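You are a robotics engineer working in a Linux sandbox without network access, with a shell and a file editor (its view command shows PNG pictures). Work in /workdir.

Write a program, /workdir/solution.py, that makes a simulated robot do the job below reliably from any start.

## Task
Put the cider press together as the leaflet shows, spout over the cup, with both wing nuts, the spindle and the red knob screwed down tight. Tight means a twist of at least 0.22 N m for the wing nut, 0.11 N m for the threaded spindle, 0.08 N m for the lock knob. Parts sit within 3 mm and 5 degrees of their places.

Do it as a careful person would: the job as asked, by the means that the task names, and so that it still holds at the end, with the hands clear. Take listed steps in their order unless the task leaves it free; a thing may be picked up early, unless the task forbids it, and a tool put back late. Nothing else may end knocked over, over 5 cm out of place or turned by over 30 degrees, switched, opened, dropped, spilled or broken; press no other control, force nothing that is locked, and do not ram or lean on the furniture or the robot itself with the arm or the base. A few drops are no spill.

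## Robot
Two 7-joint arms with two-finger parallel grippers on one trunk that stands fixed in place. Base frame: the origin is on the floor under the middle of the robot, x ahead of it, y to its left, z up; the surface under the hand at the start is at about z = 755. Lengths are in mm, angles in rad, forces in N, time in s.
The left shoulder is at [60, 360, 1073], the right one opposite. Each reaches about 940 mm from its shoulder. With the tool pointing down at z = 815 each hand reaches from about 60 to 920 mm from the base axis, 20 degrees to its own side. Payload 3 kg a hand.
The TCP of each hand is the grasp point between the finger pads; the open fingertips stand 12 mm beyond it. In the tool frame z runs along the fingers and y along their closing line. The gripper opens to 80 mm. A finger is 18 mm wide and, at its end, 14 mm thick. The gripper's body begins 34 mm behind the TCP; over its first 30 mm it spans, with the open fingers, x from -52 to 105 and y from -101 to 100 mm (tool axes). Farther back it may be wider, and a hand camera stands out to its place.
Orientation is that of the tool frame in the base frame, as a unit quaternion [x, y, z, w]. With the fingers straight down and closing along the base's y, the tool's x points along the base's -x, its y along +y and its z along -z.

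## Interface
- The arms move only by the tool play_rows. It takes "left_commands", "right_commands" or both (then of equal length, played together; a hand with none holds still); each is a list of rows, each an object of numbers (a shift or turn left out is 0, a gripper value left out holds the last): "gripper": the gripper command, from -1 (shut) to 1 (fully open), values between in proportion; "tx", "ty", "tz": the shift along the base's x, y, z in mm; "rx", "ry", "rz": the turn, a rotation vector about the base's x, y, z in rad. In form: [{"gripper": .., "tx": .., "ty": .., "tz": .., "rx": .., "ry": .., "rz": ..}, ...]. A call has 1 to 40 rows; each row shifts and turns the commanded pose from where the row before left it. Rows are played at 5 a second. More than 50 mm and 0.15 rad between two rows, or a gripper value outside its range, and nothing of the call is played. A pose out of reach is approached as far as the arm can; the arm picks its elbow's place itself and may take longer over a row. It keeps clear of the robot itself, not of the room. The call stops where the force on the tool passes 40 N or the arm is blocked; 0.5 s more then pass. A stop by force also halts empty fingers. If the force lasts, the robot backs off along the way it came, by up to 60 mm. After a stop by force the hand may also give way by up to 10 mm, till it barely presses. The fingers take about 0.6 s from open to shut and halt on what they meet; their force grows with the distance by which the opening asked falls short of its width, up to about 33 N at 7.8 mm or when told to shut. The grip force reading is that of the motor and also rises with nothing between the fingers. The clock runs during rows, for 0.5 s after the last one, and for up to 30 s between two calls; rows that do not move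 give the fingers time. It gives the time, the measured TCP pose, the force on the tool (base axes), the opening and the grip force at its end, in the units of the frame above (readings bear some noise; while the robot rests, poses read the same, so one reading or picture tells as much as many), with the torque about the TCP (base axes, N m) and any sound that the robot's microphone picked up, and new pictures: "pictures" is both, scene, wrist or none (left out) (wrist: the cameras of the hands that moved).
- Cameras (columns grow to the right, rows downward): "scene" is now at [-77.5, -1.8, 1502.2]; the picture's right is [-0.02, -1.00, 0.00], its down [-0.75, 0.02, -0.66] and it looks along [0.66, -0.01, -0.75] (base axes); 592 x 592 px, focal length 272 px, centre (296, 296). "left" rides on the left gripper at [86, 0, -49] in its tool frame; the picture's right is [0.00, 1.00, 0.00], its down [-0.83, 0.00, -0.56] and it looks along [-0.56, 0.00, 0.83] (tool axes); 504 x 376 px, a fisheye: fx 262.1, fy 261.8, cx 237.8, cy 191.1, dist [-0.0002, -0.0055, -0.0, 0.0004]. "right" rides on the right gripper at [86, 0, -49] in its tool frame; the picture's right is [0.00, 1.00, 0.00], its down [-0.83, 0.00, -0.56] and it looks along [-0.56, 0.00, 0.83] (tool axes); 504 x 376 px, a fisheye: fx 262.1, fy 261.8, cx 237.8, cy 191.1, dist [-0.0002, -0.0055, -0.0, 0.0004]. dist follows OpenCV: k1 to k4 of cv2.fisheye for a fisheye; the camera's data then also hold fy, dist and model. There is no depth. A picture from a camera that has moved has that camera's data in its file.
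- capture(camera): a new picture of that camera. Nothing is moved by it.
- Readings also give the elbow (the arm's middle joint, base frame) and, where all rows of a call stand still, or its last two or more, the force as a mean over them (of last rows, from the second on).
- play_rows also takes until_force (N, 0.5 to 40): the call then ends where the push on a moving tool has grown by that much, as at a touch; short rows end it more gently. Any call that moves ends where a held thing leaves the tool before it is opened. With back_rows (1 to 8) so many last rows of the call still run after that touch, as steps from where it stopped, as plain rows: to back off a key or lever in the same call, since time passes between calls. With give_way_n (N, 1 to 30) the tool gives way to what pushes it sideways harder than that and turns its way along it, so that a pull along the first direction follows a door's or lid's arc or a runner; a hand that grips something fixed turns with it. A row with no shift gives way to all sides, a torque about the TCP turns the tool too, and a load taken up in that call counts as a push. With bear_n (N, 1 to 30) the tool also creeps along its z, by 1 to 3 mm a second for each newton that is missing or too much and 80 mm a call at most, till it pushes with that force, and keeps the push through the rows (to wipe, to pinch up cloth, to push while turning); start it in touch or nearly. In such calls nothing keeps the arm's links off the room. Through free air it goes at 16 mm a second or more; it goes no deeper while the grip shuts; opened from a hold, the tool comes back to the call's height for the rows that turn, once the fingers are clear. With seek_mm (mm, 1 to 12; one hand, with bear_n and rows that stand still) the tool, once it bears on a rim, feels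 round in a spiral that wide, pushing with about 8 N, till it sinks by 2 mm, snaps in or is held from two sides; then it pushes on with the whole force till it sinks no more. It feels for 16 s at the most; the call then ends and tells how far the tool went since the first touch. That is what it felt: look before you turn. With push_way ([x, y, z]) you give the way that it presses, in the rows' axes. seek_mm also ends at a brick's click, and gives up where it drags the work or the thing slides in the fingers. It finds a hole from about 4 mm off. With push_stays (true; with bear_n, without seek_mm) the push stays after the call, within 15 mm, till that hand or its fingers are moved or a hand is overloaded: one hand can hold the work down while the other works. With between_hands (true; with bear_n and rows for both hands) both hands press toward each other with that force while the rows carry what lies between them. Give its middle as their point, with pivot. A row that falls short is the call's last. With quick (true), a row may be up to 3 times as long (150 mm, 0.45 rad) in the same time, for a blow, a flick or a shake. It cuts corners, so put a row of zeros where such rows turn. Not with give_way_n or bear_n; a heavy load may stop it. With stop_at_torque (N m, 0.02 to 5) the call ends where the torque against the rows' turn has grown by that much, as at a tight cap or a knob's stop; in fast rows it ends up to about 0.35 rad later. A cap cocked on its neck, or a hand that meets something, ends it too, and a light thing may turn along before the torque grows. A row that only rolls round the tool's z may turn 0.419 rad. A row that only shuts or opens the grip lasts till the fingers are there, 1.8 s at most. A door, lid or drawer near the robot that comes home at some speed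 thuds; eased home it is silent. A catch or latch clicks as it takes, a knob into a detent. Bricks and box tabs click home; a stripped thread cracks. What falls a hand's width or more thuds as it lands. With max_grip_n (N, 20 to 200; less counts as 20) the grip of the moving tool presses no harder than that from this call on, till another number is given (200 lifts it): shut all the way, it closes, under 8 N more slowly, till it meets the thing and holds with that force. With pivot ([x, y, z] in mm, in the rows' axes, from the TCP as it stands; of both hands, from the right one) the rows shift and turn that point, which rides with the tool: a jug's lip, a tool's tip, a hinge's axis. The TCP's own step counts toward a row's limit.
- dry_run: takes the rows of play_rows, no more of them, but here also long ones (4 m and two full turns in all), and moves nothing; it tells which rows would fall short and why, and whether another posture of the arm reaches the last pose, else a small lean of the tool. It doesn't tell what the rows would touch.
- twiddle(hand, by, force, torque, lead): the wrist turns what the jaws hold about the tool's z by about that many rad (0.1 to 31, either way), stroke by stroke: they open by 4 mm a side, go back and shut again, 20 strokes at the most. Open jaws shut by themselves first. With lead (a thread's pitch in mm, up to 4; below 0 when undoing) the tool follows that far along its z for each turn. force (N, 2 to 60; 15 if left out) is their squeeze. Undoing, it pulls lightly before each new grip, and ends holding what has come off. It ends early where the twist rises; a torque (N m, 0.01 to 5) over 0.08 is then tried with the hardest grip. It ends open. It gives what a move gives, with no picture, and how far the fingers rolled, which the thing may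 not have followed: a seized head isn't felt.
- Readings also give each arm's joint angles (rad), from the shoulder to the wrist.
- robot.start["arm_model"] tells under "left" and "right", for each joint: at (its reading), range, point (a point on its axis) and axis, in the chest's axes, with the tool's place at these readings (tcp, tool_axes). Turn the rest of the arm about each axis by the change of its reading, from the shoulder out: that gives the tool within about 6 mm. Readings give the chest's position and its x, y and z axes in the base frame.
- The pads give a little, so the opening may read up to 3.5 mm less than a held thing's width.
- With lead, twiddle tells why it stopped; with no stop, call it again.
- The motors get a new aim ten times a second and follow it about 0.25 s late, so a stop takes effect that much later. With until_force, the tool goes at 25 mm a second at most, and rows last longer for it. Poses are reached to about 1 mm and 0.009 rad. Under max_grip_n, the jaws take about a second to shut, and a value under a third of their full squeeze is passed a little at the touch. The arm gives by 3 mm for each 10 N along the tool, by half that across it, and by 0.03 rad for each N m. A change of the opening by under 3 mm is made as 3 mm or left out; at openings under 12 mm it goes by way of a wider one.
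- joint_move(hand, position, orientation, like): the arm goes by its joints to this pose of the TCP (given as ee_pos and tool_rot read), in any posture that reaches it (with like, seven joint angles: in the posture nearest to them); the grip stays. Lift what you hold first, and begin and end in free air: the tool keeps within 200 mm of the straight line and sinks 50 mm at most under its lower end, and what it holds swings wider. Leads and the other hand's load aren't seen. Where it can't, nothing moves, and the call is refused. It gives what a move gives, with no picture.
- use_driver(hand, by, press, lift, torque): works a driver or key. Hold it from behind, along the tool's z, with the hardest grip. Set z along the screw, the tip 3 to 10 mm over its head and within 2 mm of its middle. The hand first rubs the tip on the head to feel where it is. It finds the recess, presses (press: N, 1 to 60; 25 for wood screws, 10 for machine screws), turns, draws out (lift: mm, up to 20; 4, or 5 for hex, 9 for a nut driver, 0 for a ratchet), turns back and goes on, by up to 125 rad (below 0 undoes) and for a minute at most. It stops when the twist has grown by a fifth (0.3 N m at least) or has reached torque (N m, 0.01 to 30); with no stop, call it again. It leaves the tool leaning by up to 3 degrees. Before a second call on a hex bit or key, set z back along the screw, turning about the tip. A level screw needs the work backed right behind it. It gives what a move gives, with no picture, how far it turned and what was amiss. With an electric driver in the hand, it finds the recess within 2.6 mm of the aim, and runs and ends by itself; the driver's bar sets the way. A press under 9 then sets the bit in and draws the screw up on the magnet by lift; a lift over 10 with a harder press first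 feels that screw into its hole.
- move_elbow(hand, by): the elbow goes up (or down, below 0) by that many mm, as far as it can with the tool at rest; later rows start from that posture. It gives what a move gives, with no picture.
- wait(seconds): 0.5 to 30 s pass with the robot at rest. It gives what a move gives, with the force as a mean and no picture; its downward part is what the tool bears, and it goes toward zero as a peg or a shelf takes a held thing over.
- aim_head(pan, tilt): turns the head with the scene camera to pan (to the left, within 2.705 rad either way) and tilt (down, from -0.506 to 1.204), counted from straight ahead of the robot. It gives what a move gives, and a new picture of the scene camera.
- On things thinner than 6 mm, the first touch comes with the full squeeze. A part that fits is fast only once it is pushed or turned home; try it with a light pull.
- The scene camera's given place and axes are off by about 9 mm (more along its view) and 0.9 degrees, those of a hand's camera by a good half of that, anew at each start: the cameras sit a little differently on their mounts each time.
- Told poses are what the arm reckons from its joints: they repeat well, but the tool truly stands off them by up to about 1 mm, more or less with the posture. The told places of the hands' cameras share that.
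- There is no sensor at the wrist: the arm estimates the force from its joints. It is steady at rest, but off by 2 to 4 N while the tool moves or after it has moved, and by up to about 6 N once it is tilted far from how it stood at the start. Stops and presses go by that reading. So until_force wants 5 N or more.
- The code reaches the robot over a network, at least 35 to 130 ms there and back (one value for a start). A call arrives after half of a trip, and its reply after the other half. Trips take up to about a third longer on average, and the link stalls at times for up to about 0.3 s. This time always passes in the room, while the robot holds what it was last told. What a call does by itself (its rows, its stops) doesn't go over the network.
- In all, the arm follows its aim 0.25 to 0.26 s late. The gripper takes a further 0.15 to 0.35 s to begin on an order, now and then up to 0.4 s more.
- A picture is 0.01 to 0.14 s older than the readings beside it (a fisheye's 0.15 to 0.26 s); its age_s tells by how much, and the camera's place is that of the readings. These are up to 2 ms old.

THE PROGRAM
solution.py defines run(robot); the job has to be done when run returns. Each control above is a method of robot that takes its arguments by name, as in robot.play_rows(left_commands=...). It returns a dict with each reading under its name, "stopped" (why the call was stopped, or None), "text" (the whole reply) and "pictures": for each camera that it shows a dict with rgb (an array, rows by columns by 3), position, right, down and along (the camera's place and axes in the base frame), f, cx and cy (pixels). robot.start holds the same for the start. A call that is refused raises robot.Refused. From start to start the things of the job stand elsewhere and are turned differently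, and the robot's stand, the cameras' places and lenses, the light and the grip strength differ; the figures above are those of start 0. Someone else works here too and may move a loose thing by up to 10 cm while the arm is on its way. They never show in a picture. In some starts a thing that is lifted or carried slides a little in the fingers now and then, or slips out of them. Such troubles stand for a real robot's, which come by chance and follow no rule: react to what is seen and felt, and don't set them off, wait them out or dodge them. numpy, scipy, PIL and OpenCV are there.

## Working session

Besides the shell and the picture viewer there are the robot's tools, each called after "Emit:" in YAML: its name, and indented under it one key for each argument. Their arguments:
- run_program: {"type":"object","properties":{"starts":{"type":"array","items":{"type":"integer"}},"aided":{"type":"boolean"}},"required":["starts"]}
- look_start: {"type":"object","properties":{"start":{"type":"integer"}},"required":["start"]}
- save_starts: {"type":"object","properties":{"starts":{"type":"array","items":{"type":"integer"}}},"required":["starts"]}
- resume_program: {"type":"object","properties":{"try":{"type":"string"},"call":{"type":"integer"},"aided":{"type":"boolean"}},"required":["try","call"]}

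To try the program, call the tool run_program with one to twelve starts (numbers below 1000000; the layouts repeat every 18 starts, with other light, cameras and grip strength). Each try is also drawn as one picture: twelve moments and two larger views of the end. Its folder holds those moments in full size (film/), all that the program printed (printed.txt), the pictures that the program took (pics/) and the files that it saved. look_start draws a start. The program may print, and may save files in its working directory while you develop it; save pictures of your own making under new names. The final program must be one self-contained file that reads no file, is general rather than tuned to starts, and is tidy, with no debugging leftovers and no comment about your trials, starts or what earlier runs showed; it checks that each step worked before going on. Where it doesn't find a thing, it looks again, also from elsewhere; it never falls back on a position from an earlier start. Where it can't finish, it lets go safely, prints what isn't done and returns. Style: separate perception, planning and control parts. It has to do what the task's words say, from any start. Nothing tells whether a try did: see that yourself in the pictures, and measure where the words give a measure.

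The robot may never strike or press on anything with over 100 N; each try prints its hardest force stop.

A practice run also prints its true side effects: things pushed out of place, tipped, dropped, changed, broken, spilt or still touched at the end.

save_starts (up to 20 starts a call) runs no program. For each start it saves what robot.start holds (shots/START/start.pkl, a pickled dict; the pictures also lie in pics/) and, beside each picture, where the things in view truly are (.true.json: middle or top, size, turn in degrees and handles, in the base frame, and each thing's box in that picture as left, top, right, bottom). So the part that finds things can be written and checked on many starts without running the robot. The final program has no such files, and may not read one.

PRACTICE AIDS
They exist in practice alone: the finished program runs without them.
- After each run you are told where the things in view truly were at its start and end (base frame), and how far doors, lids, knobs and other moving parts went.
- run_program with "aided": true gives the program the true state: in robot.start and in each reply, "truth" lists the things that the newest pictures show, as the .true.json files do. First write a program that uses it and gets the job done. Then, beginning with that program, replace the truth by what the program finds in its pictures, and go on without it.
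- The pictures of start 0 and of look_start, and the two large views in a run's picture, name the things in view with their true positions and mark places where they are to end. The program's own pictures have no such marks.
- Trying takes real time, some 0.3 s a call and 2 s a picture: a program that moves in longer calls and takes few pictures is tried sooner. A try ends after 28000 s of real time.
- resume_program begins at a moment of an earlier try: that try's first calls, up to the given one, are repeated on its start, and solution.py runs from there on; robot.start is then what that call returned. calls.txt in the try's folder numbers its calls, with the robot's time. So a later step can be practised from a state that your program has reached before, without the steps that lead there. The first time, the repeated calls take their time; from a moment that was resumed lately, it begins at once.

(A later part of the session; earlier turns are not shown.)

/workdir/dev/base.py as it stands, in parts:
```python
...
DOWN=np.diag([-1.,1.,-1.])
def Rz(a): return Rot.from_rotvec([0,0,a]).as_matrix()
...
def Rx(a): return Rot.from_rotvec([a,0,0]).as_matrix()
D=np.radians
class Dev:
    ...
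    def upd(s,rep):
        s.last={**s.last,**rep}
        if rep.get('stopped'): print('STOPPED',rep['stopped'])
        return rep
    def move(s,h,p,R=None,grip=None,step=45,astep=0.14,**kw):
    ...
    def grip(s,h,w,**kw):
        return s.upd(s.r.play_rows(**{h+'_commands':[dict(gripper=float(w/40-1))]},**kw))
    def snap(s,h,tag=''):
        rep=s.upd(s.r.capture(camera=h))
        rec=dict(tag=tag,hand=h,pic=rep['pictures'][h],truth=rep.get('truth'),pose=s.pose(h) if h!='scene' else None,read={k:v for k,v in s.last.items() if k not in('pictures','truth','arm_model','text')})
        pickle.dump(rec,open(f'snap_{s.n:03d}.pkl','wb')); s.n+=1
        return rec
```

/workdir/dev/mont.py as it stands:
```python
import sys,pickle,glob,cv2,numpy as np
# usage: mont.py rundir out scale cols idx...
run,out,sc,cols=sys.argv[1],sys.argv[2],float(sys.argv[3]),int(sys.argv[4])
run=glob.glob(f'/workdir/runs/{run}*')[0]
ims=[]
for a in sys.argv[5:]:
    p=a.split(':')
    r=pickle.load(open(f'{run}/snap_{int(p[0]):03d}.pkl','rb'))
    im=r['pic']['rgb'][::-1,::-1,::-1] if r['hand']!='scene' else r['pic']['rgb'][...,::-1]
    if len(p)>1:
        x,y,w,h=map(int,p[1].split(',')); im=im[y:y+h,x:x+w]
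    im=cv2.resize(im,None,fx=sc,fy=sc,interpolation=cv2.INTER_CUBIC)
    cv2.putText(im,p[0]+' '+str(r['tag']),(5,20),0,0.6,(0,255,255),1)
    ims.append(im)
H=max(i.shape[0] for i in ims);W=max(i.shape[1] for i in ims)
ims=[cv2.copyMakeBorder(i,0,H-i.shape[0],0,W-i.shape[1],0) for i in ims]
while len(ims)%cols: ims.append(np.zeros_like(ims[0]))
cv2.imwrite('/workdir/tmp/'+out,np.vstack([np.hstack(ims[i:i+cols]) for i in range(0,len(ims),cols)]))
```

View /workdir/tmp/a.png

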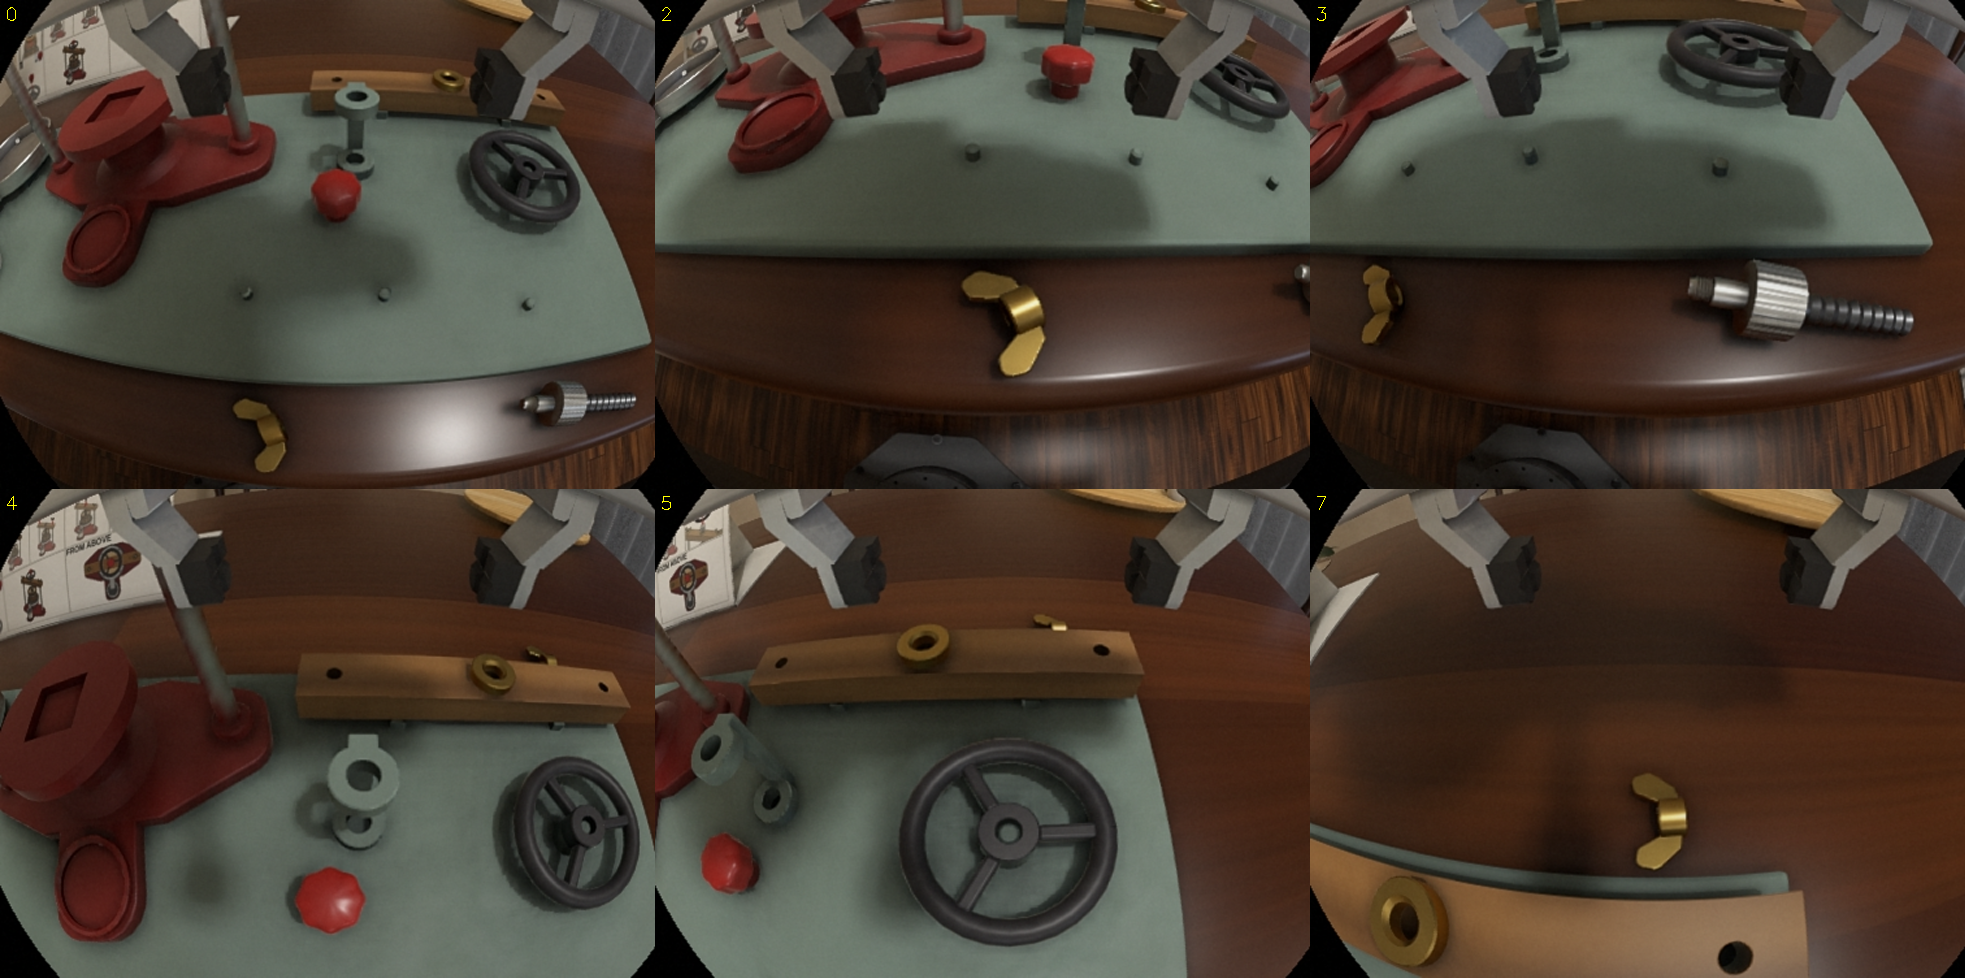

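View /workdir/tmp/b.png

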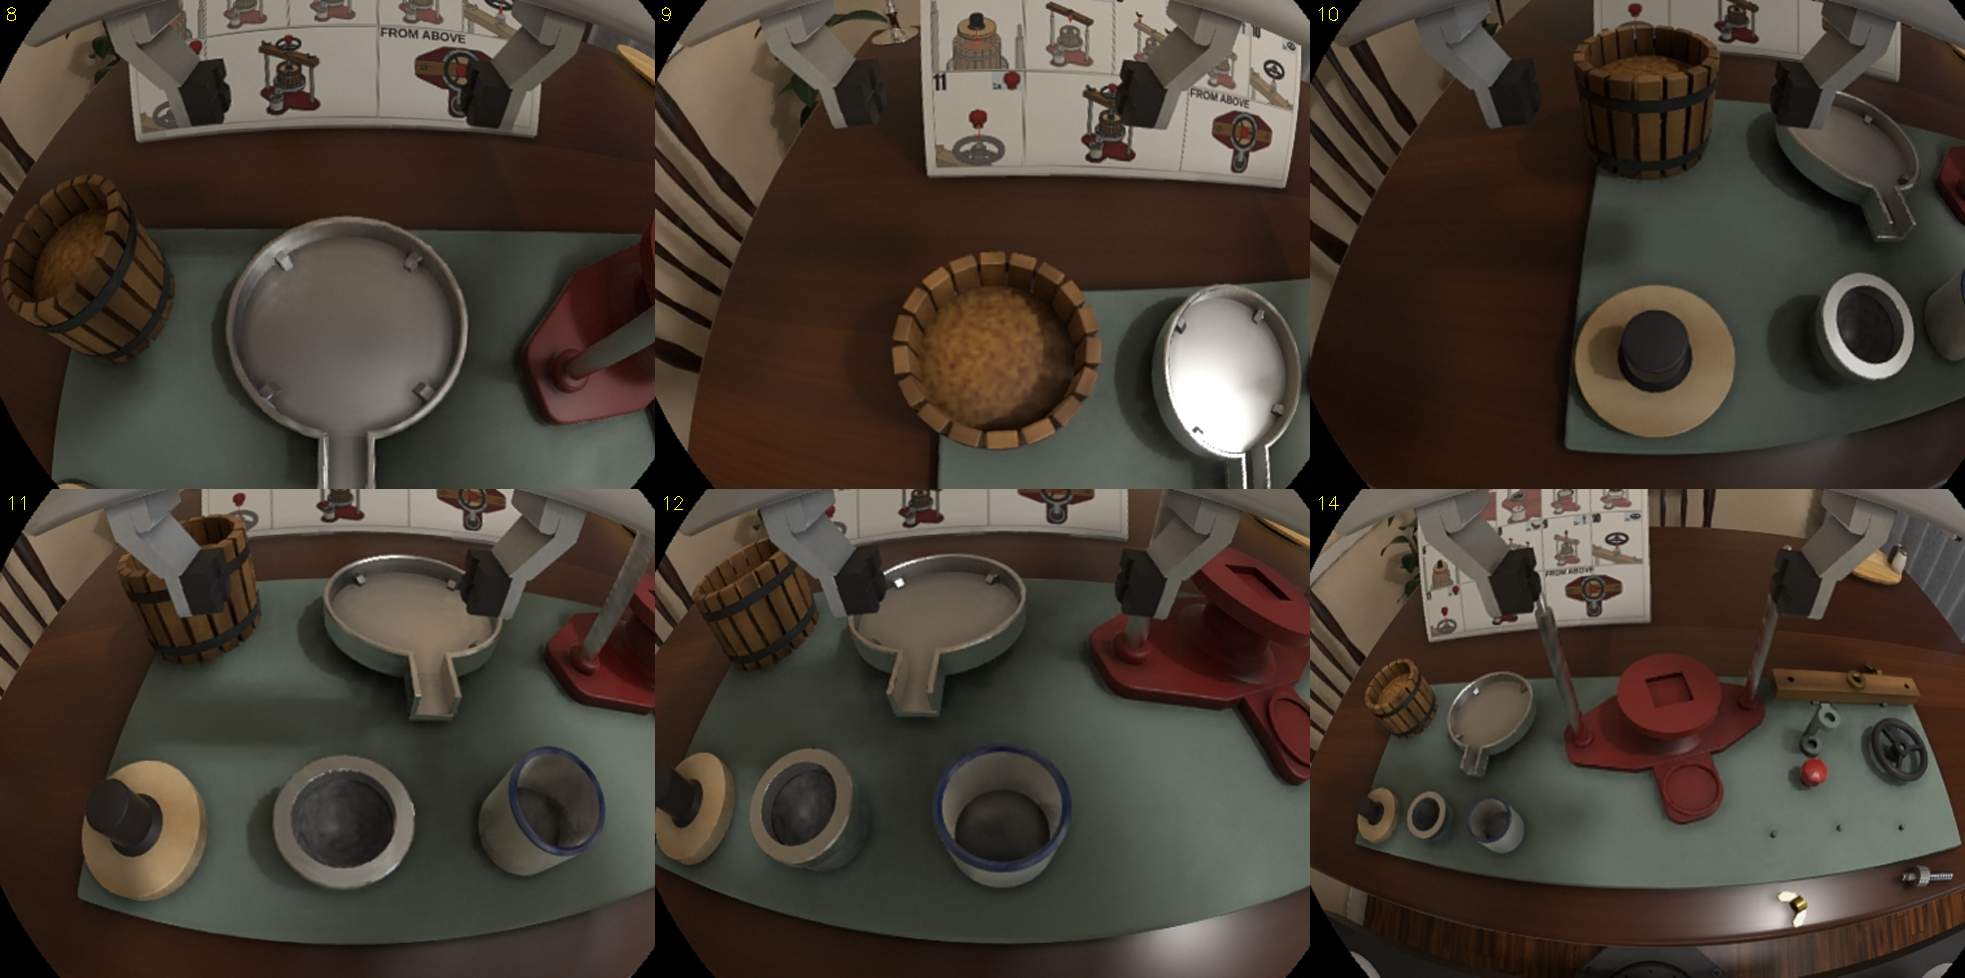

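Emit:
save_starts:
  starts: [18,19,20,21,22,23,24,25,26,27,28,29,30,31,32,33,34,35,1000,50001]

```text
shots/18: start.pkl, pics/000_scene.true.json, pics/000_right.true.json, pics/000_left.true.json
shots/19: start.pkl, pics/000_scene.true.json, pics/000_right.true.json, pics/000_left.true.json
shots/20: start.pkl, pics/000_scene.true.json, pics/000_right.true.json, pics/000_left.true.json
shots/21: start.pkl, pics/000_scene.true.json, pics/000_right.true.json, pics/000_left.true.json
shots/22: start.pkl, pics/000_scene.true.json, pics/000_right.true.json, pics/000_left.true.json
shots/23: start.pkl, pics/000_scene.true.json, pics/000_right.true.json, pics/000_left.true.json
shots/24: start.pkl, pics/000_scene.true.json, pics/000_right.true.json, pics/000_left.true.json
shots/25: start.pkl, pics/000_scene.true.json, pics/000_right.true.json, pics/000_left.true.json
shots/26: start.pkl, pics/000_scene.true.json, pics/000_right.true.json, pics/000_left.true.json
shots/27: start.pkl, pics/000_scene.true.json, pics/000_right.true.json, pics/000_left.true.json
shots/28: start.pkl, pics/000_scene.true.json, pics/000_right.true.json, pics/000_left.true.json
shots/29: start.pkl, pics/000_scene.true.json, pics/000_right.true.json, pics/000_left.true.json
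shots/30: start.pkl, pics/000_scene.true.json, pics/000_right.true.json, pics/000_left.true.json
shots/31: start.pkl, pics/000_scene.true.json, pics/000_right.true.json, pics/000_left.true.json
shots/32: start.pkl, pics/000_scene.true.json, pics/000_right.true.json, pics/000_left.true.json
shots/33: start.pkl, pics/000_scene.true.json, pics/000_right.true.json, pics/000_left.true.json
shots/34: start.pkl, pics/000_scene.true.json, pics/000_right.true.json, pics/000_left.true.json
shots/35: start.pkl, pics/000_scene.true.json, pics/000_right.true.json, pics/000_left.true.json
shots/1000: start.pkl, pics/000_scene.true.json, pics/000_right.true.json, pics/000_left.true.json
shots/50001: start.pkl, pics/000_scene.true.json, pics/000_right.true.json, pics/000_left.true.json
```

```bash
cd /workdir; python3 - <<'E'
import json,pickle,collections
def th(i):
    o={}
    for c in ['scene','left','right']:
        d=json.load(open(f'shots/{i}/pics/000_{c}.true.json'))
        for t in d['things']:
            if t['name'] not in('leaflet','cider making board','press frame'): o[(t['name'],tuple(t['centre']),t['yaw'],t['tilt'])]=t
    return set(o)
for i in list(range(18,36))+[1000,50001]:
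    s=pickle.load(open(f'shots/{i}/start.pkl','rb'));s0=pickle.load(open(f'shots/{i%18}/start.pkl','rb'))
    p=s['pictures']['left'];q=s['pictures']['right']
    print(i,len(th(i)^th(i%18)),s['left_ee_pos'],s0['left_ee_pos'],p['f'],p['fy'],p['cx'],p['cy'],p['dist'],q['f'],q['cx'],p['rgb'].shape,s['pictures']['scene']['rgb'].shape)
E
cat > dev/e2.py <<'E'
def run(robot):
    d=Dev(robot)
    def look(h,eye,tgt):
        # put the camera of hand h at eye looking at tgt
        a=np.array(tgt,float)-eye; a/=np.linalg.norm(a)
        r=np.cross([0,0,1.],a); r/=np.linalg.norm(r); dn=np.cross(a,r)
        C=np.array([[0,1,0],[-.8256,0,-.5644],[-.5644,0,.8256]]).T
        R=np.c_[r,dn,a]@C.T
        p=np.array(eye)-R@[86,0,-49]
        rep=d.upd(robot.joint_move(hand=h,position=p.tolist(),orientation=Rot.from_matrix(R).as_quat().tolist()))
        print(rep['text'][:200])
    d.move('right',(450,-100,1100),DOWN)
    look('left',[450,200,1090],[450,-100,1130])
    d.snap('left')
    for a in (45,90,135,180):
        d.move('right',(450,-100,1100),Rz(D(a))@DOWN); d.snap('left')
    d.move('right',(450,-100,1100),Rz(D(90))@DOWN)
    d.move('right',(450,-40,1100),Rx(D(60))@Rz(D(90))@DOWN); d.snap('left')
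    d.grip('right',20); d.snap('left'); d.snap('right')
    d.grip('right',0); d.snap('left'); d.snap('right')
E
cat dev/base.py dev/e2.py > solution.py
```

```text
18 1 [674.8, 181.9, 1129.1] [592.2, 237.9, 1069.3] 262.1 261.8 237.8 191.1 [-0.0002 -0.0055 -0.      0.0004] 262.1 237.8 (376, 504, 3) (592, 592, 3)
19 0 [531.0, 179.7, 1058.3] [660.1, 189.6, 1136.2] 262.1 261.8 237.8 191.1 [-0.0002 -0.0055 -0.      0.0004] 262.1 237.8 (376, 504, 3) (592, 592, 3)
20 0 [524.1, 175.4, 1082.2] [514.9, 247.4, 1083.0] 262.1 261.8 237.8 191.1 [-0.0002 -0.0055 -0.      0.0004] 262.1 237.8 (376, 504, 3) (592, 592, 3)
21 0 [617.3, 307.4, 1068.0] [509.8, 191.0, 1127.5] 262.1 261.8 237.8 191.1 [-0.0002 -0.0055 -0.      0.0004] 262.1 237.8 (376, 504, 3) (592, 592, 3)
22 0 [655.2, 172.8, 1074.8] [517.6, 144.2, 1037.7] 262.1 261.8 237.8 191.1 [-0.0002 -0.0055 -0.      0.0004] 262.1 237.8 (376, 504, 3) (592, 592, 3)
23 0 [552.1, 269.0, 1066.6] [543.6, 253.1, 1092.0] 262.1 261.8 237.8 191.1 [-0.0002 -0.0055 -0.      0.0004] 262.1 237.8 (376, 504, 3) (592, 592, 3)
24 0 [605.2, 197.5, 1042.4] [548.9, 125.4, 1127.9] 262.1 261.8 237.8 191.1 [-0.0002 -0.0055 -0.      0.0004] 262.1 237.8 (376, 504, 3) (592, 592, 3)
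25 0 [590.8, 230.7, 1091.9] [565.4, 287.5, 1129.0] 262.1 261.8 237.8 191.1 [-0.0002 -0.0055 -0.      0.0004] 262.1 237.8 (376, 504, 3) (592, 592, 3)
26 0 [578.3, 113.4, 1040.2] [624.5, 174.4, 1069.5] 262.1 261.8 237.8 191.1 [-0.0002 -0.0055 -0.      0.0004] 262.1 237.8 (376, 504, 3) (592, 592, 3)
27 0 [588.8, 191.5, 1095.4] [489.3, 174.8, 1088.3] 262.1 261.8 237.8 191.1 [-0.0002 -0.0055 -0.      0.0004] 262.1 237.8 (376, 504, 3) (592, 592, 3)
28 0 [491.9, 290.8, 1132.2] [544.0, 317.8, 1052.2] 262.1 261.8 237.8 191.1 [-0.0002 -0.0055 -0.      0.0004] 262.1 237.8 (376, 504, 3) (592, 592, 3)
29 0 [625.1, 196.7, 1120.5] [531.8, 223.2, 1093.3] 262.1 261.8 237.8 191.1 [-0.0002 -0.0055 -0.      0.0004] 262.1 237.8 (376, 504, 3) (592, 592, 3)
30 2 [550.5, 242.3, 1091.7] [521.2, 226.9, 1066.1] 262.1 261.8 237.8 191.1 [-0.0002 -0.0055 -0.      0.0004] 262.1 237.8 (376, 504, 3) (592, 592, 3)
31 0 [583.2, 227.5, 1077.0] [593.4, 338.8, 1052.5] 262.1 261.8 237.8 191.1 [-0.0002 -0.0055 -0.      0.0004] 262.1 237.8 (376, 504, 3) (592, 592, 3)
32 0 [668.7, 120.3, 1103.6] [551.5, 175.7, 1071.1] 262.1 261.8 237.8 191.1 [-0.0002 -0.0055 -0.      0.0004] 262.1 237.8 (376, 504, 3) (592, 592, 3)
33 0 [603.0, 156.1, 1069.6] [534.6, 228.8, 1075.0] 262.1 261.8 237.8 191.1 [-0.0002 -0.0055 -0.      0.0004] 262.1 237.8 (376, 504, 3) (592, 592, 3)
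34 0 [609.0, 246.9, 1036.5] [562.9, 190.8, 1126.4] 262.1 261.8 237.8 191.1 [-0.0002 -0.0055 -0.      0.0004] 262.1 237.8 (376, 504, 3) (592, 592, 3)
35 6 [505.3, 310.9, 1066.0] [451.1, 296.7, 1115.1] 262.1 261.8 237.8 191.1 [-0.0002 -0.0055 -0.      0.0004] 262.1 237.8 (376, 504, 3) (592, 592, 3)
1000 0 [534.4, 375.5, 1058.5] [544.0, 317.8, 1052.2] 262.1 261.8 237.8 191.1 [-0.0002 -0.0055 -0.      0.0004] 262.1 237.8 (376, 504, 3) (592, 592, 3)
50001 0 [616.2, 238.0, 1094.8] [534.6, 228.8, 1075.0] 262.1 261.8 237.8 191.1 [-0.0002 -0.0055 -0.      0.0004] 262.1 237.8 (376, 504, 3) (592, 592, 3)
```

Emit:
run_program:
  starts: [5]

```text
start 5: the program ran to its end; ended at 20 s after 20 calls; force stops 0; side effects: none; picture: runs/005_start5/film.png
truly, at the start (base frame, mm): enamel juice cup middle [654.0, 198.0, 787.0], turned -78.0 degrees; cup strainer middle [680.0, 285.0, 783.0], turned -90.0 degrees; spouted pan middle [812.0, 240.0, 786.0], turned -90.0 degrees; slatted cage middle [866.0, 376.0, 804.0], turned -69.0 degrees; pressing disc middle [685.0, 419.0, 786.0], turned 88.0 degrees; cross beam middle [870.0, -240.0, 790.0], turned -90.0 degrees; hand wheel middle [770.0, -285.0, 785.0], turned -90.0 degrees; wing nut middle [649.0, -134.0, 775.0], turned -101.0 degrees; wing nut middle [581.0, -233.0, 763.0], turned -100.0 degrees; threaded spindle middle [765.0, -153.0, 782.0], turned -162.0 degrees; lock knob middle [670.0, -260.0, 782.0], turned -90.0 degrees; press frame middle [768.0, 30.0, 877.0], turned -90.0 degrees; cider making board middle [765.0, 30.0, 793.0], turned -90.0 degrees
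truly, at the end (base frame, mm): enamel juice cup middle [654.0, 198.0, 787.0], turned -78.0 degrees; cup strainer middle [680.0, 285.0, 783.0], turned -90.0 degrees; spouted pan middle [812.0, 240.0, 786.0], turned -90.0 degrees; slatted cage middle [866.0, 376.0, 804.0], turned -69.0 degrees; pressing disc middle [685.0, 419.0, 786.0], turned 88.0 degrees; cross beam middle [870.0, -240.0, 790.0], turned -90.0 degrees; hand wheel middle [770.0, -285.0, 785.0], turned -90.0 degrees; wing nut middle [649.0, -134.0, 775.0], turned -101.0 degrees; wing nut middle [581.0, -233.0, 763.0], turned -100.0 degrees; threaded spindle middle [765.0, -153.0, 782.0], turned -162.0 degrees; lock knob middle [670.0, -260.0, 782.0], turned -90.0 degrees
time_s: 4.6
left_ee_pos: [449.8, 117.4, 1144.0]
left_tool_rot: [0.601, 0.602, -0.371, 0.372]
left_wrist_force: [-0.6, -0.3, 0.5]
left_wrist_torque: [-0.29, -0.21, -0.24]
left_opening: 80.1
left_finger
```

```bash
cd /workdir; python3 dev/mont.py 005 a.png 1.6 3 0:100,0,320,300 2:100,0,320,300 3:100,0,320,300 4:100,0,320,300 5:100,0,320,300 8:100,0,320,300;  python3 dev/mont.py 005 b.png 3 2 7:150,0,230,130 9:150,0,230,130 4:180,100,230,130 6:150,100,230,130
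python3 - <<'E'
import json
for i in (12,30,17,35):
    d=json.load(open(f'/workdir/shots/{i}/pics/000_scene.true.json'))
    print(i,[(t['name'][-7:],t['centre'],t['yaw'],t['tilt']) for t in d['things'] if t['name'] in('wing nut','cup strainer','threaded spindle','lock knob')])
E
```

```text
12 [('trainer', [548.0, 106.0, 769.0], -122.0, 38), ('ing nut', [574.0, -24.0, 765.0], 55.0, 78), ('ing nut', [555.0, -103.0, 763.0], -154.0, 90), ('spindle', [664.0, -143.0, 778.0], 16.0, 83), ('ck knob', [552.0, -180.0, 770.0], 48.0, 0)]
30 [('trainer', [548.0, 106.0, 769.0], -122.0, 38), ('ing nut', [574.0, -24.0, 765.0], 55.0, 78), ('ing nut', [555.0, -103.0, 763.0], -154.0, 90), ('spindle', [664.0, -143.0, 778.0], 16.0, 83), ('ck knob', [552.0, -180.0, 770.0], 48.0, 0)]
17 [('trainer', [451.0, 61.0, 769.0], -23.0, 38), ('ing nut', [443.0, -173.0, 763.0], -33.0, 90), ('ing nut', [505.0, -83.0, 775.0], 43.0, 90), ('spindle', [663.0, -103.0, 778.0], -26.0, 83), ('ck knob', [447.0, -83.0, 770.0], 18.0, 0)]
35 [('trainer', [451.0, 61.0, 769.0], -23.0, 38), ('ing nut', [444.0, -173.0, 763.0], -33.0, 90), ('ing nut', [505.0, -82.0, 775.0], 43.0, 90), ('spindle', [663.0, -102.0, 778.0], -26.0, 83), ('ck knob', [447.0, -83.0, 770.0], 18.0, 0)]
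```

View /workdir/tmp/a.png

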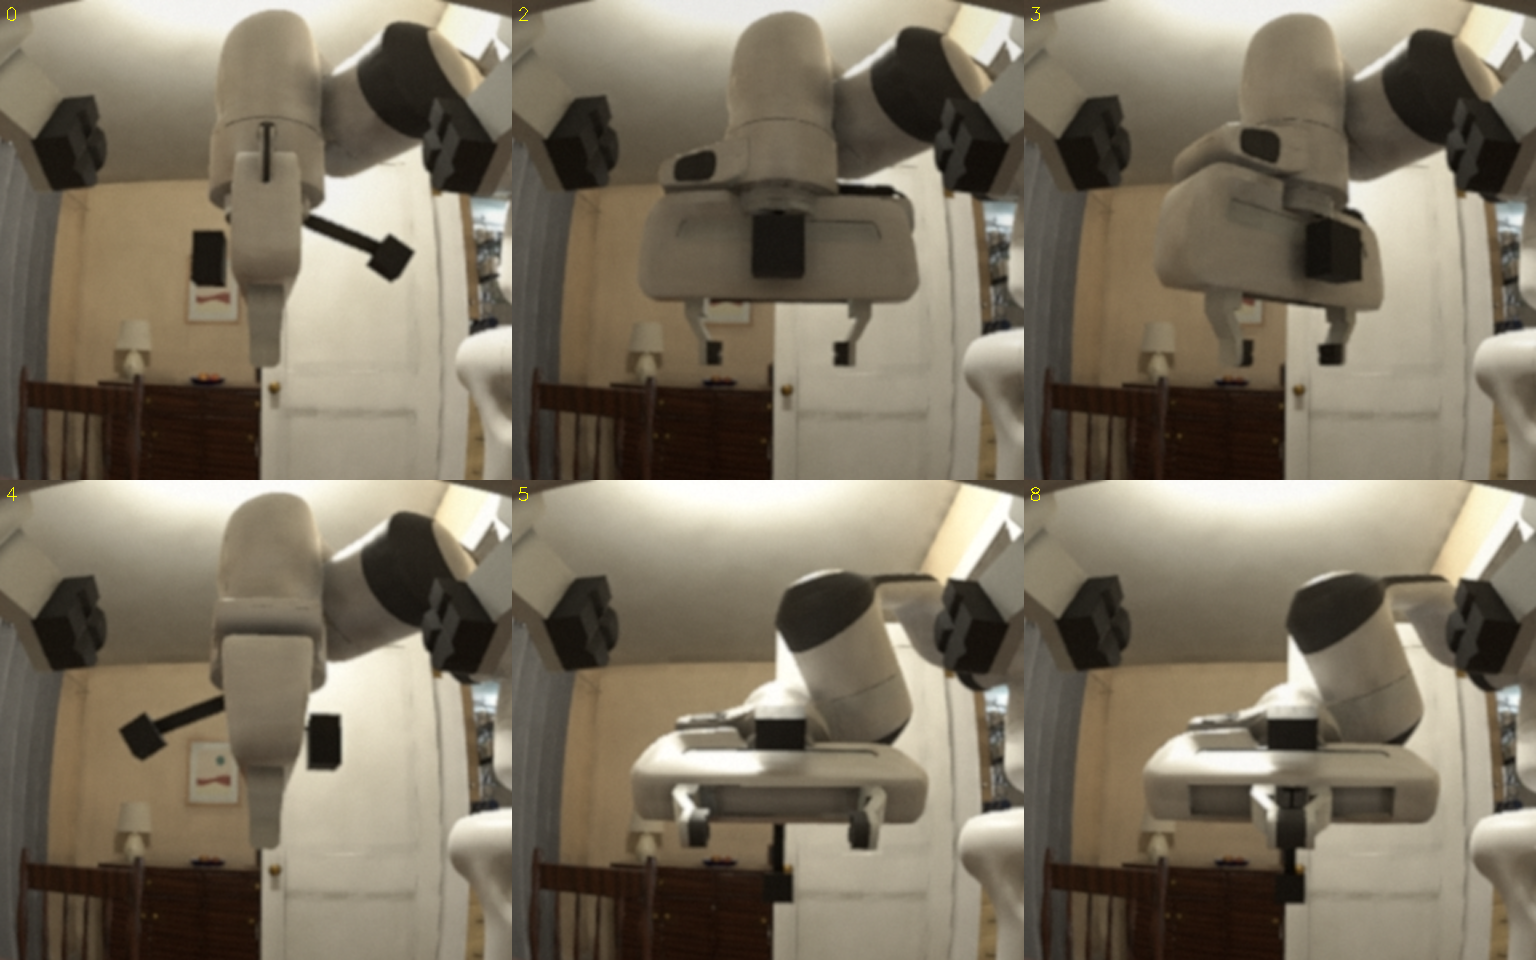

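View /workdir/tmp/b.png

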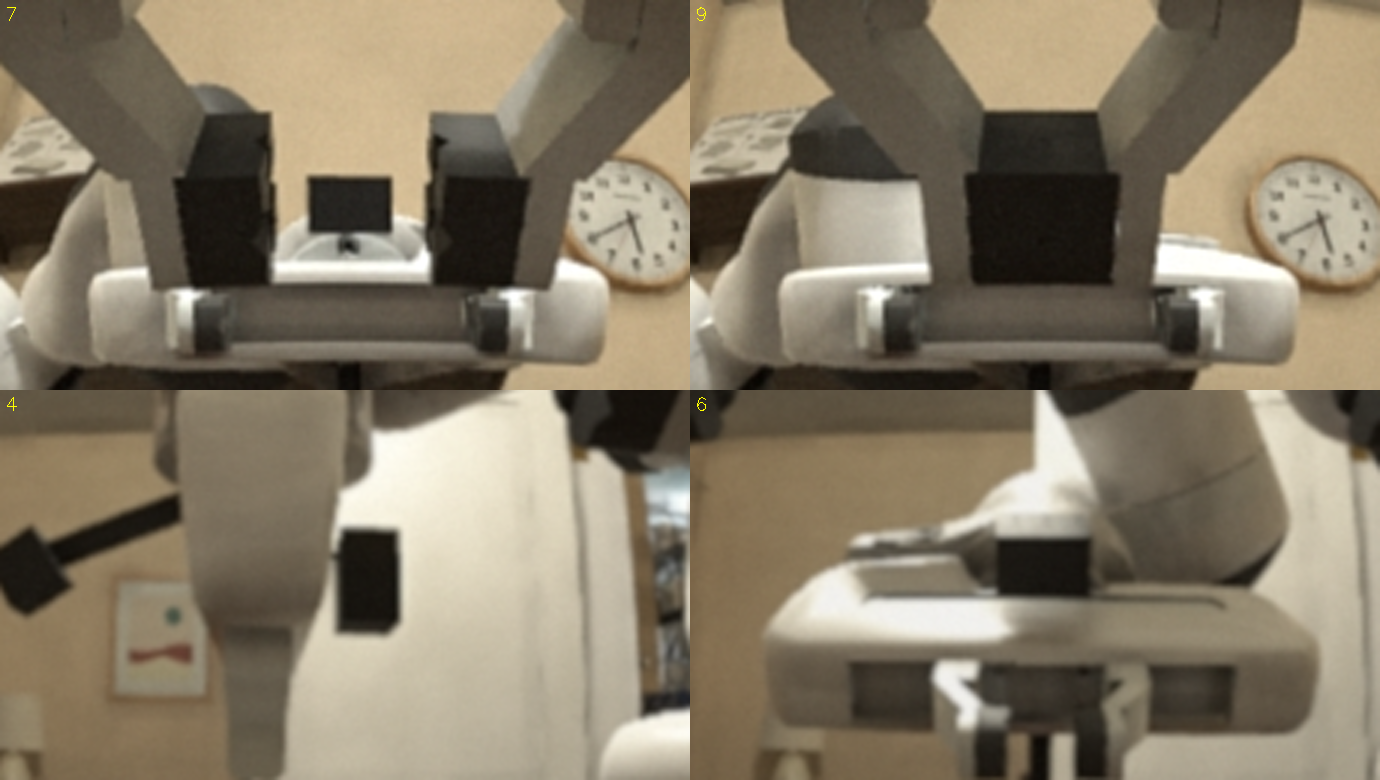

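```bash
cd /workdir; mkdir -p src
cat > src/a_geometry.py <<'E'
"""Puts the cider press together in the leaflet's order.

The file has five parts: geometry, models of the parts, perception, planning and control,
followed by the job itself. Lengths are in mm, angles in rad, poses are 4 x 4 matrices.
"""
import itertools
from dataclasses import dataclass, field

import cv2
import numpy as np
from scipy.spatial import ConvexHull, cKDTree
from scipy.spatial.transform import Rotation

# ======================================================================================
# Geometry
# ======================================================================================

X, Y, Z = np.eye(3)
DEG = np.pi / 180


def pose_of(rotation=None, position=(0, 0, 0)):
    pose = np.eye(4)
    if rotation is not None:
        pose[:3, :3] = rotation
    pose[:3, 3] = position
    return pose


def shift(x=0.0, y=0.0, z=0.0):
    return pose_of(None, (x, y, z))


def turn(axis, angle=1.0):
    return pose_of(cv2.Rodrigues(np.asarray(axis, float) * angle)[0])


def inverse(pose):
    return pose_of(pose[:3, :3].T, -pose[:3, :3].T @ pose[:3, 3])


def carry(pose, points):
    return np.asarray(points, float) @ pose[:3, :3].T + pose[:3, 3]


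def moved(pose, by):
    return shift(*by) @ pose


def unit(v):
    return v / np.maximum(np.linalg.norm(v, axis=-1, keepdims=True), 1e-9)


def norm(v):
    return np.linalg.norm(v, axis=-1)


def rotation_between(a, b):
    """Rotation vector, in base axes, that takes pose a to pose b."""
    return Rotation.from_matrix(b[:3, :3] @ a[:3, :3].T).as_rotvec()


def angle_between(a, b):
    return float(np.arccos(np.clip(unit(a) @ unit(b), -1, 1)))


def yaw_of(pose):
    return float(np.arctan2(pose[1, 0], pose[0, 0]))


def tilt_of(pose):
    return angle_between(pose[:3, 2], Z)


def wrapped(angle, period=2 * np.pi):
    return (angle + period / 2) % period - period / 2


def aligning(a, b):
    """The shortest turn that takes direction a to direction b."""
    axis = np.cross(a, b)
    return turn(unit(axis if norm(axis) > 1e-9 else np.cross(a, (0.6, 0.8, 0))), angle_between(a, b))


def tool_pose(position, along, closing):
    """Tool pose with its fingers pointing along one direction and closing along another."""
    z = unit(np.asarray(along, float))
    y = unit(closing - z * (z @ closing))
    return pose_of(np.c_[np.cross(y, z), y, z], position)


def heading(angle):
    return np.array([np.cos(angle), np.sin(angle), 0.0])


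@dataclass
class Mesh:
    vertices: np.ndarray
    faces: np.ndarray
    material: str

    def at(self, pose):
        return Mesh(carry(pose, self.vertices), self.faces, self.material)


def loft(rings, material):
    """Closed surface through rings of points, which run anticlockwise about their sequence."""
    count, size = len(rings), len(rings[0])
    i, j = np.mgrid[:count - 1, :size].reshape(2, -1)
    a, b = i * size + j, i * size + (j + 1) % size
    faces = np.r_[np.c_[a, b, b + size], np.c_[a, b + size, a + size]]
    vertices, index = np.unique(np.round(np.concatenate(rings), 4) + 0.0, axis=0, return_inverse=True)
    faces = index.ravel()[faces]
    return Mesh(vertices, faces[(faces != np.roll(faces, 1, axis=1)).all(1)], material)


def lathe(profile, material, sides=24):
    """Solid of revolution about z; the (radius, z) profile runs outward, up and back in."""
    a = np.arange(sides) * 2 * np.pi / sides
    grow = 2 / (1 + np.cos(np.pi / sides))
    return loft([np.c_[r * grow * np.cos(a), r * grow * np.sin(a), np.full(sides, z)]
                 for r, z in profile], material)


def rod(radius, low, high, material, sides=24):
    return lathe([(0, low), (radius, low), (radius, high), (0, high)], material, sides)


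def tube(inner, outer, low, high, material, sides=24):
    return lathe([(inner, low), (outer, low), (outer, high), (inner, high), (inner, low)], material, sides)


def prism(outline, low, high, material):
    """An anticlockwise, star-shaped outline drawn out along z."""
    outline = np.asarray(outline, float)
    middle = np.tile(outline.mean(0), (len(outline), 1))
    return loft([np.c_[ring, np.full(len(ring), z)] for ring, z in
                 ((middle, low), (outline, low), (outline, high), (middle, high))], material)


def box(x0, x1, y0, y1, z0, z1, material):
    return prism([(x0, y0), (x1, y0), (x1, y1), (x0, y1)], z0, z1, material)


class Shape:
    """A union of meshes, with its edges and a cloud of points on its surface."""

    def __init__(self, *meshes, spacing=4.0):
        starts = np.cumsum([0] + [len(m.vertices) for m in meshes])
        self.vertices = np.concatenate([m.vertices for m in meshes])
        self.faces = np.concatenate([m.faces + s for m, s in zip(meshes, starts)])
        self.materials = np.concatenate([[m.material] * len(m.faces) for m in meshes])
        self.corners = self.vertices[self.faces]
        cross = np.cross(self.corners[:, 1] - self.corners[:, 0], self.corners[:, 2] - self.corners[:, 0])
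        self.normals = unit(cross)
        self.middle = (self.vertices.min(0) + self.vertices.max(0)) / 2
        self.radius = norm(self.vertices - self.middle).max()
        self._find_edges()
        self._scatter_points(norm(cross) / 2, spacing)

    def _find_edges(self):
        pairs = np.sort(np.stack([self.faces, np.roll(self.faces, 1, axis=1)], -1).reshape(-1, 2), axis=1)
        order = np.lexsort(pairs.T)
        twin = np.flatnonzero((pairs[order[1:]] == pairs[order[:-1]]).all(1))
        sides = np.c_[order[twin] // 3, order[twin + 1] // 3]
        bend = (self.normals[sides[:, 0]] * self.normals[sides[:, 1]]).sum(1)
        keep = bend < 0.9999
        self.edges = self.vertices[pairs[order[twin]][keep]]
        self.edge_faces = sides[keep]
        self.creases = bend[keep] < np.cos(48 * DEG)

    def _scatter_points(self, areas, spacing):
        random = np.random.default_rng(0)
        faces = random.choice(len(areas), int(6 * areas.sum() / spacing ** 2), p=areas / areas.sum())
        points = np.einsum("nk,nkd->nd", random.dirichlet(np.ones(3), len(faces)), self.corners[faces])
        first = np.unique(np.floor(points / spacing), axis=0, return_index=True)[1]
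        self.points, self.point_faces = points[first], faces[first]
        self.cloud = np.r_[self.points, self.vertices[ConvexHull(self.vertices).vertices]]
E
cat > dev/e3.py <<'E'
def run(robot):
    d=Dev(robot)
    C=np.array([[0,1,0],[-.5644*0-.8256,0,-.5644],[-.5644,0,.8256]]).T
    def look(h,tgt,dist,az,el,tag):
        # camera at dist from tgt, azimuth az (0 = on the robot's side), elevation el; hand above/beyond
        a=np.array([np.cos(D(el))*np.cos(D(az)),np.cos(D(el))*np.sin(D(az)),-np.sin(D(el))])
        r=np.array([-np.sin(D(az)),np.cos(D(az)),0]); dn=np.cross(a,r)
        R=np.c_[r,dn,a]@C.T
        p=np.array(tgt)-a*dist-R@[86,0,-49]
        d.move(h,p,R); d.snap(h,tag); print(tag,p,d.pose(h)[0],d.last[h+'_joint angles'])
    def up(h,z=1120):
        p,R=d.pose(h); d.move(h,[p[0],p[1],z])
    d.move('left',(450,550,1100),DOWN)
    # frame axis about (640,-20), start 11
    F=(645,-20,830)
    for az,el,dist in [(0,60,380),(40,60,380),(80,60,380),(-40,60,380),(-90,70,380),(0,88,330),(0,35,360),(0,15,300)]:
        look('right',F if el>20 else (645,-20,880),dist,az,el,'frame')
    look('right',(645,-120,970),170,0,20,'post')
    look('right',(645,-120,970),150,0,60,'post')
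    up('right')
    for az,el,dist in [(0,60,250),(-50,60,250),(-90,60,230),(0,88,170),(0,35,170)]:
        look('right',(620,-335,785),dist,az,el,'wheel')
    for az,el,dist in [(0,60,230),(0,88,200)]:
        look('right',(720,-310,790),dist,az,el,'beam')
    look('right',(600,-260,790),230,0,50,'spindle')
    for az,el,dist in [(0,55,170),(0,85,130),(-60,60,160),(50,60,160)]:
        look('right',(448,-230,763),dist,az,el,'nut')
    for az,el,dist in [(0,55,160),(0,88,130),(0,30,150)]:
        look('right',(484,-143,782),dist,az,el,'knob')
    up('right'); d.move('right',(450,-550,1100),DOWN)
    for tag,tg,L in [('pan',(670,200,790),[(0,60,240),(40,60,240),(0,88,200),(0,30,220)]),('cage',(699,358,820),[(0,55,220),(0,88,170),(50,50,220),(0,25,200)]),('disc',(473,368,785),[(0,60,200),(0,88,170),(70,55,190)]),('strainer',(456,232,770),[(0,55,180),(0,88,150),(0,30,170)]),('cup',(530,145,787),[(0,55,180),(0,88,150),(0,30,170)])]:
        for az,el,dist in L: look('left',tg,dist,az,el,tag)
        up('left',1000)
E
cat dev/base.py dev/e3.py > solution.py
```

```text
(no output)
```

Emit:
run_program:
  starts: [11]
  aided: true

```text
start 11: the program ran to its end; ended at 106 s after 93 calls; force stops 0; side effects: none; picture: runs/006_start11/film.png
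truly, at the start (base frame, mm): enamel juice cup middle [530.0, 145.0, 787.0], turned -90.0 degrees; cup strainer middle [456.0, 232.0, 768.0], turned 171.0 degrees; spouted pan middle [662.0, 190.0, 786.0], turned -90.0 degrees; slatted cage middle [699.0, 358.0, 804.0], turned 153.0 degrees; pressing disc middle [473.0, 368.0, 785.0], turned 31.0 degrees; cross beam middle [720.0, -290.0, 790.0], turned -90.0 degrees; hand wheel middle [620.0, -335.0, 785.0], turned -90.0 degrees; wing nut middle [453.0, -199.0, 763.0], turned -133.0 degrees; wing nut middle [438.0, -262.0, 763.0], turned 154.0 degrees; threaded spindle middle [580.0, -187.0, 778.0], turned 101.0 degrees; lock knob middle [484.0, -143.0, 782.0], turned -1.0 degrees; press frame middle [618.0, -20.0, 877.0], turned -90.0 degrees; cider making board middle [615.0, -20.0, 793.0], turned -90.0 degrees
truly, at the end (base frame, mm): enamel juice cup middle [530.0, 145.0, 787.0], turned -90.0 degrees; cup strainer middle [456.0, 232.0, 768.0], turned 171.0 degrees; spouted pan middle [662.0, 190.0, 786.0], turned -90.0 degrees; slatted cage middle [699.0, 358.0, 804.0], turned 153.0 degrees; pressing disc middle [473.0, 368.0, 785.0], turned 31.0 degrees; cross beam middle [720.0, -290.0, 790.0], turned -90.0 degrees; hand wheel middle [620.0, -335.0, 785.0], turned -90.0 degrees; wing nut middle [453.0, -199.0, 763.0], turned -133.0 degrees; wing nut middle [438.0, -262.0, 763.0], turned 154.0 degrees; threaded spindle middle [580.0, -187.0, 778.0], turned 101.0 degrees; lock knob middle [484.0, -143.0, 782.0], turned -1.0 degrees; press frame middle [621.0, -23.0, 877.0], turned -88.0 degrees; cider making board middle [615.0, -20.0, 793.0], turned -90.0 degrees
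854.22] [ 436.9 -230.   853.7] [0.003, 0.028, 0.323, 2.742, -0.047, 0.358, 0.37]
nut [ 487.61 -230.    807.63] [ 488.1 -229.   808.3] [-0.03, 0.456, 0.279, 2.187, 0.007, 1.021, 0.25]
nut [ 449.02 -231.76  846.17] [ 449.2 -232.4  845.3] [0.106, 0.082, 0.204, 2.69, 0.141, 0.384, 1.232]
nut [ 449.31 -228.44  846.17] [ 449.2 -227.9  846.7] [0.023, 0.094, 0.295, 2.651, -0.159, 0.466, -0.421]
knob [ 478.78 -143.    865.03] [ 478.5 -142.8  865.3] [0.192, 0.161, 0.274, 2.501, -0.098, 0.482, 0.56]
STOPPED stopped in row 5 (right hand): the arm was blocked; the commanded pose is now the measured one
knob [ 525.89 -143.    824.49] [ 524.7 -144.4  829.5] [0.075, 0.545, 0.316, 1.969, 0.031, 1.126, 0.361]
knob [ 452.84 -143.    850.04] [ 452.2 -142.6  849.8] [0.81, 0.183, -0.424, 2.56, -1.644, 0.094, 2.033]
pan [632.04 200.   942.45] [632.3 199.5 942.7] [0.218, 0.326, 0.054, 1.962, -0.002, 0.934, 0.272]
pan [640.92 175.6  942.45] [640.7 176.3 941.9] [0.304, 0.349, -0.012, 1.937, 0.089, 0.897, 0.939]
pan [709.45 200.   902.45] [708.5 200.5 903.4] [0.154, 0.998, 0.094, 0.916, 0.047, 1.773, 0.213]
pan [578.22 200.   893.04] [578.8 199.8 893. ] [0.588, 0.229, -0.365, 2.463, -0.702, 0.044, 0.953]
cage [659.36 358.   952.18] [659.1 357.7 952.6] [0.349, 0.302, -0.363, 2.018, 0.148, 0.829, -0.098]
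cage [739.49 358.   902.47] [740.2 358.7 902.4] [0.082, 1.216, -0.257, 0.536, 0.209, 1.97, -0.056]
cage [666.21 318.93 948.22] [666.3 318.4 947.6] [0.672, 0.36, -0.618, 2.025, 0.185, 0.77, 0.836]
cage [616.71 358.   906.2 ] [616.2 357.9 907. ] [0.042, 0.227, -0.005, 2.519, 0.155, -0.145, -0.127]
disc [455.04 368.   902.81] [454.4 367.7 903.6] [0.222, -0.117, -0.248, 2.688, -0.056, 0.641, 0.019]
disc [513.49 368.   867.47] [513.7 368.5 867.3] [0.284, 0.377, -0.311, 2.115, 0.105, 1.237, -0.099]
disc [465.33 346.92 892.6 ] [465.5 346.7 892.9] [0.374, -0.082, -0.349, 2.709, -0.08, 0.506, 1.319]
strainer [439.31 232.   869.41] [440.  231.  870.5] [0.613, -0.023, -0.288, 2.73, -0.04, 0.428, 0.361]
strainer [497.19 232.   832.48] [496.7 232.9 831.9] [0.557, 0.447, -0.326, 2.124, 0.284, 1.168, 0.037]
strainer [407.52 232.   848.04] [408.6 231.5 847.9] [2.053, 0.555, -1.246, 2.742, 2.032, 0.187, -1.084]
cup [513.31 145.   886.41] [513.6 144.5 887.1] [1.861, 1.112, -1.477, 2.288, 1.271, 1.199, -0.349]
cup [571.19 145.   849.48] [571.7 146.2 849.2] [1.234, 1.134, -1.197, 1.66, 1.002, 1.735, -0.25]
cup [481.52 145.   865.04] [481.3 144.9 864.7] [2.149, 1.185, -1.358, 2.545, 1.745, 0.728, -0.482]
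```

```bash
cd /workdir; python3 dev/mont.py 006 a.png 3 3 8:190,90,150,170 9:190,90,150,170 19:190,100,150,170 24:190,100,150,170 14:180,110,170,170 35:180,100,170,170;  python3 dev/mont.py 006 b.png 1.6 3 5:100,60,330,270 7:100,60,330,270 17:100,60,330,270 28:100,60,330,270 32:100,60,330,270 38:100,60,330,270
```

```text
(no output)
```

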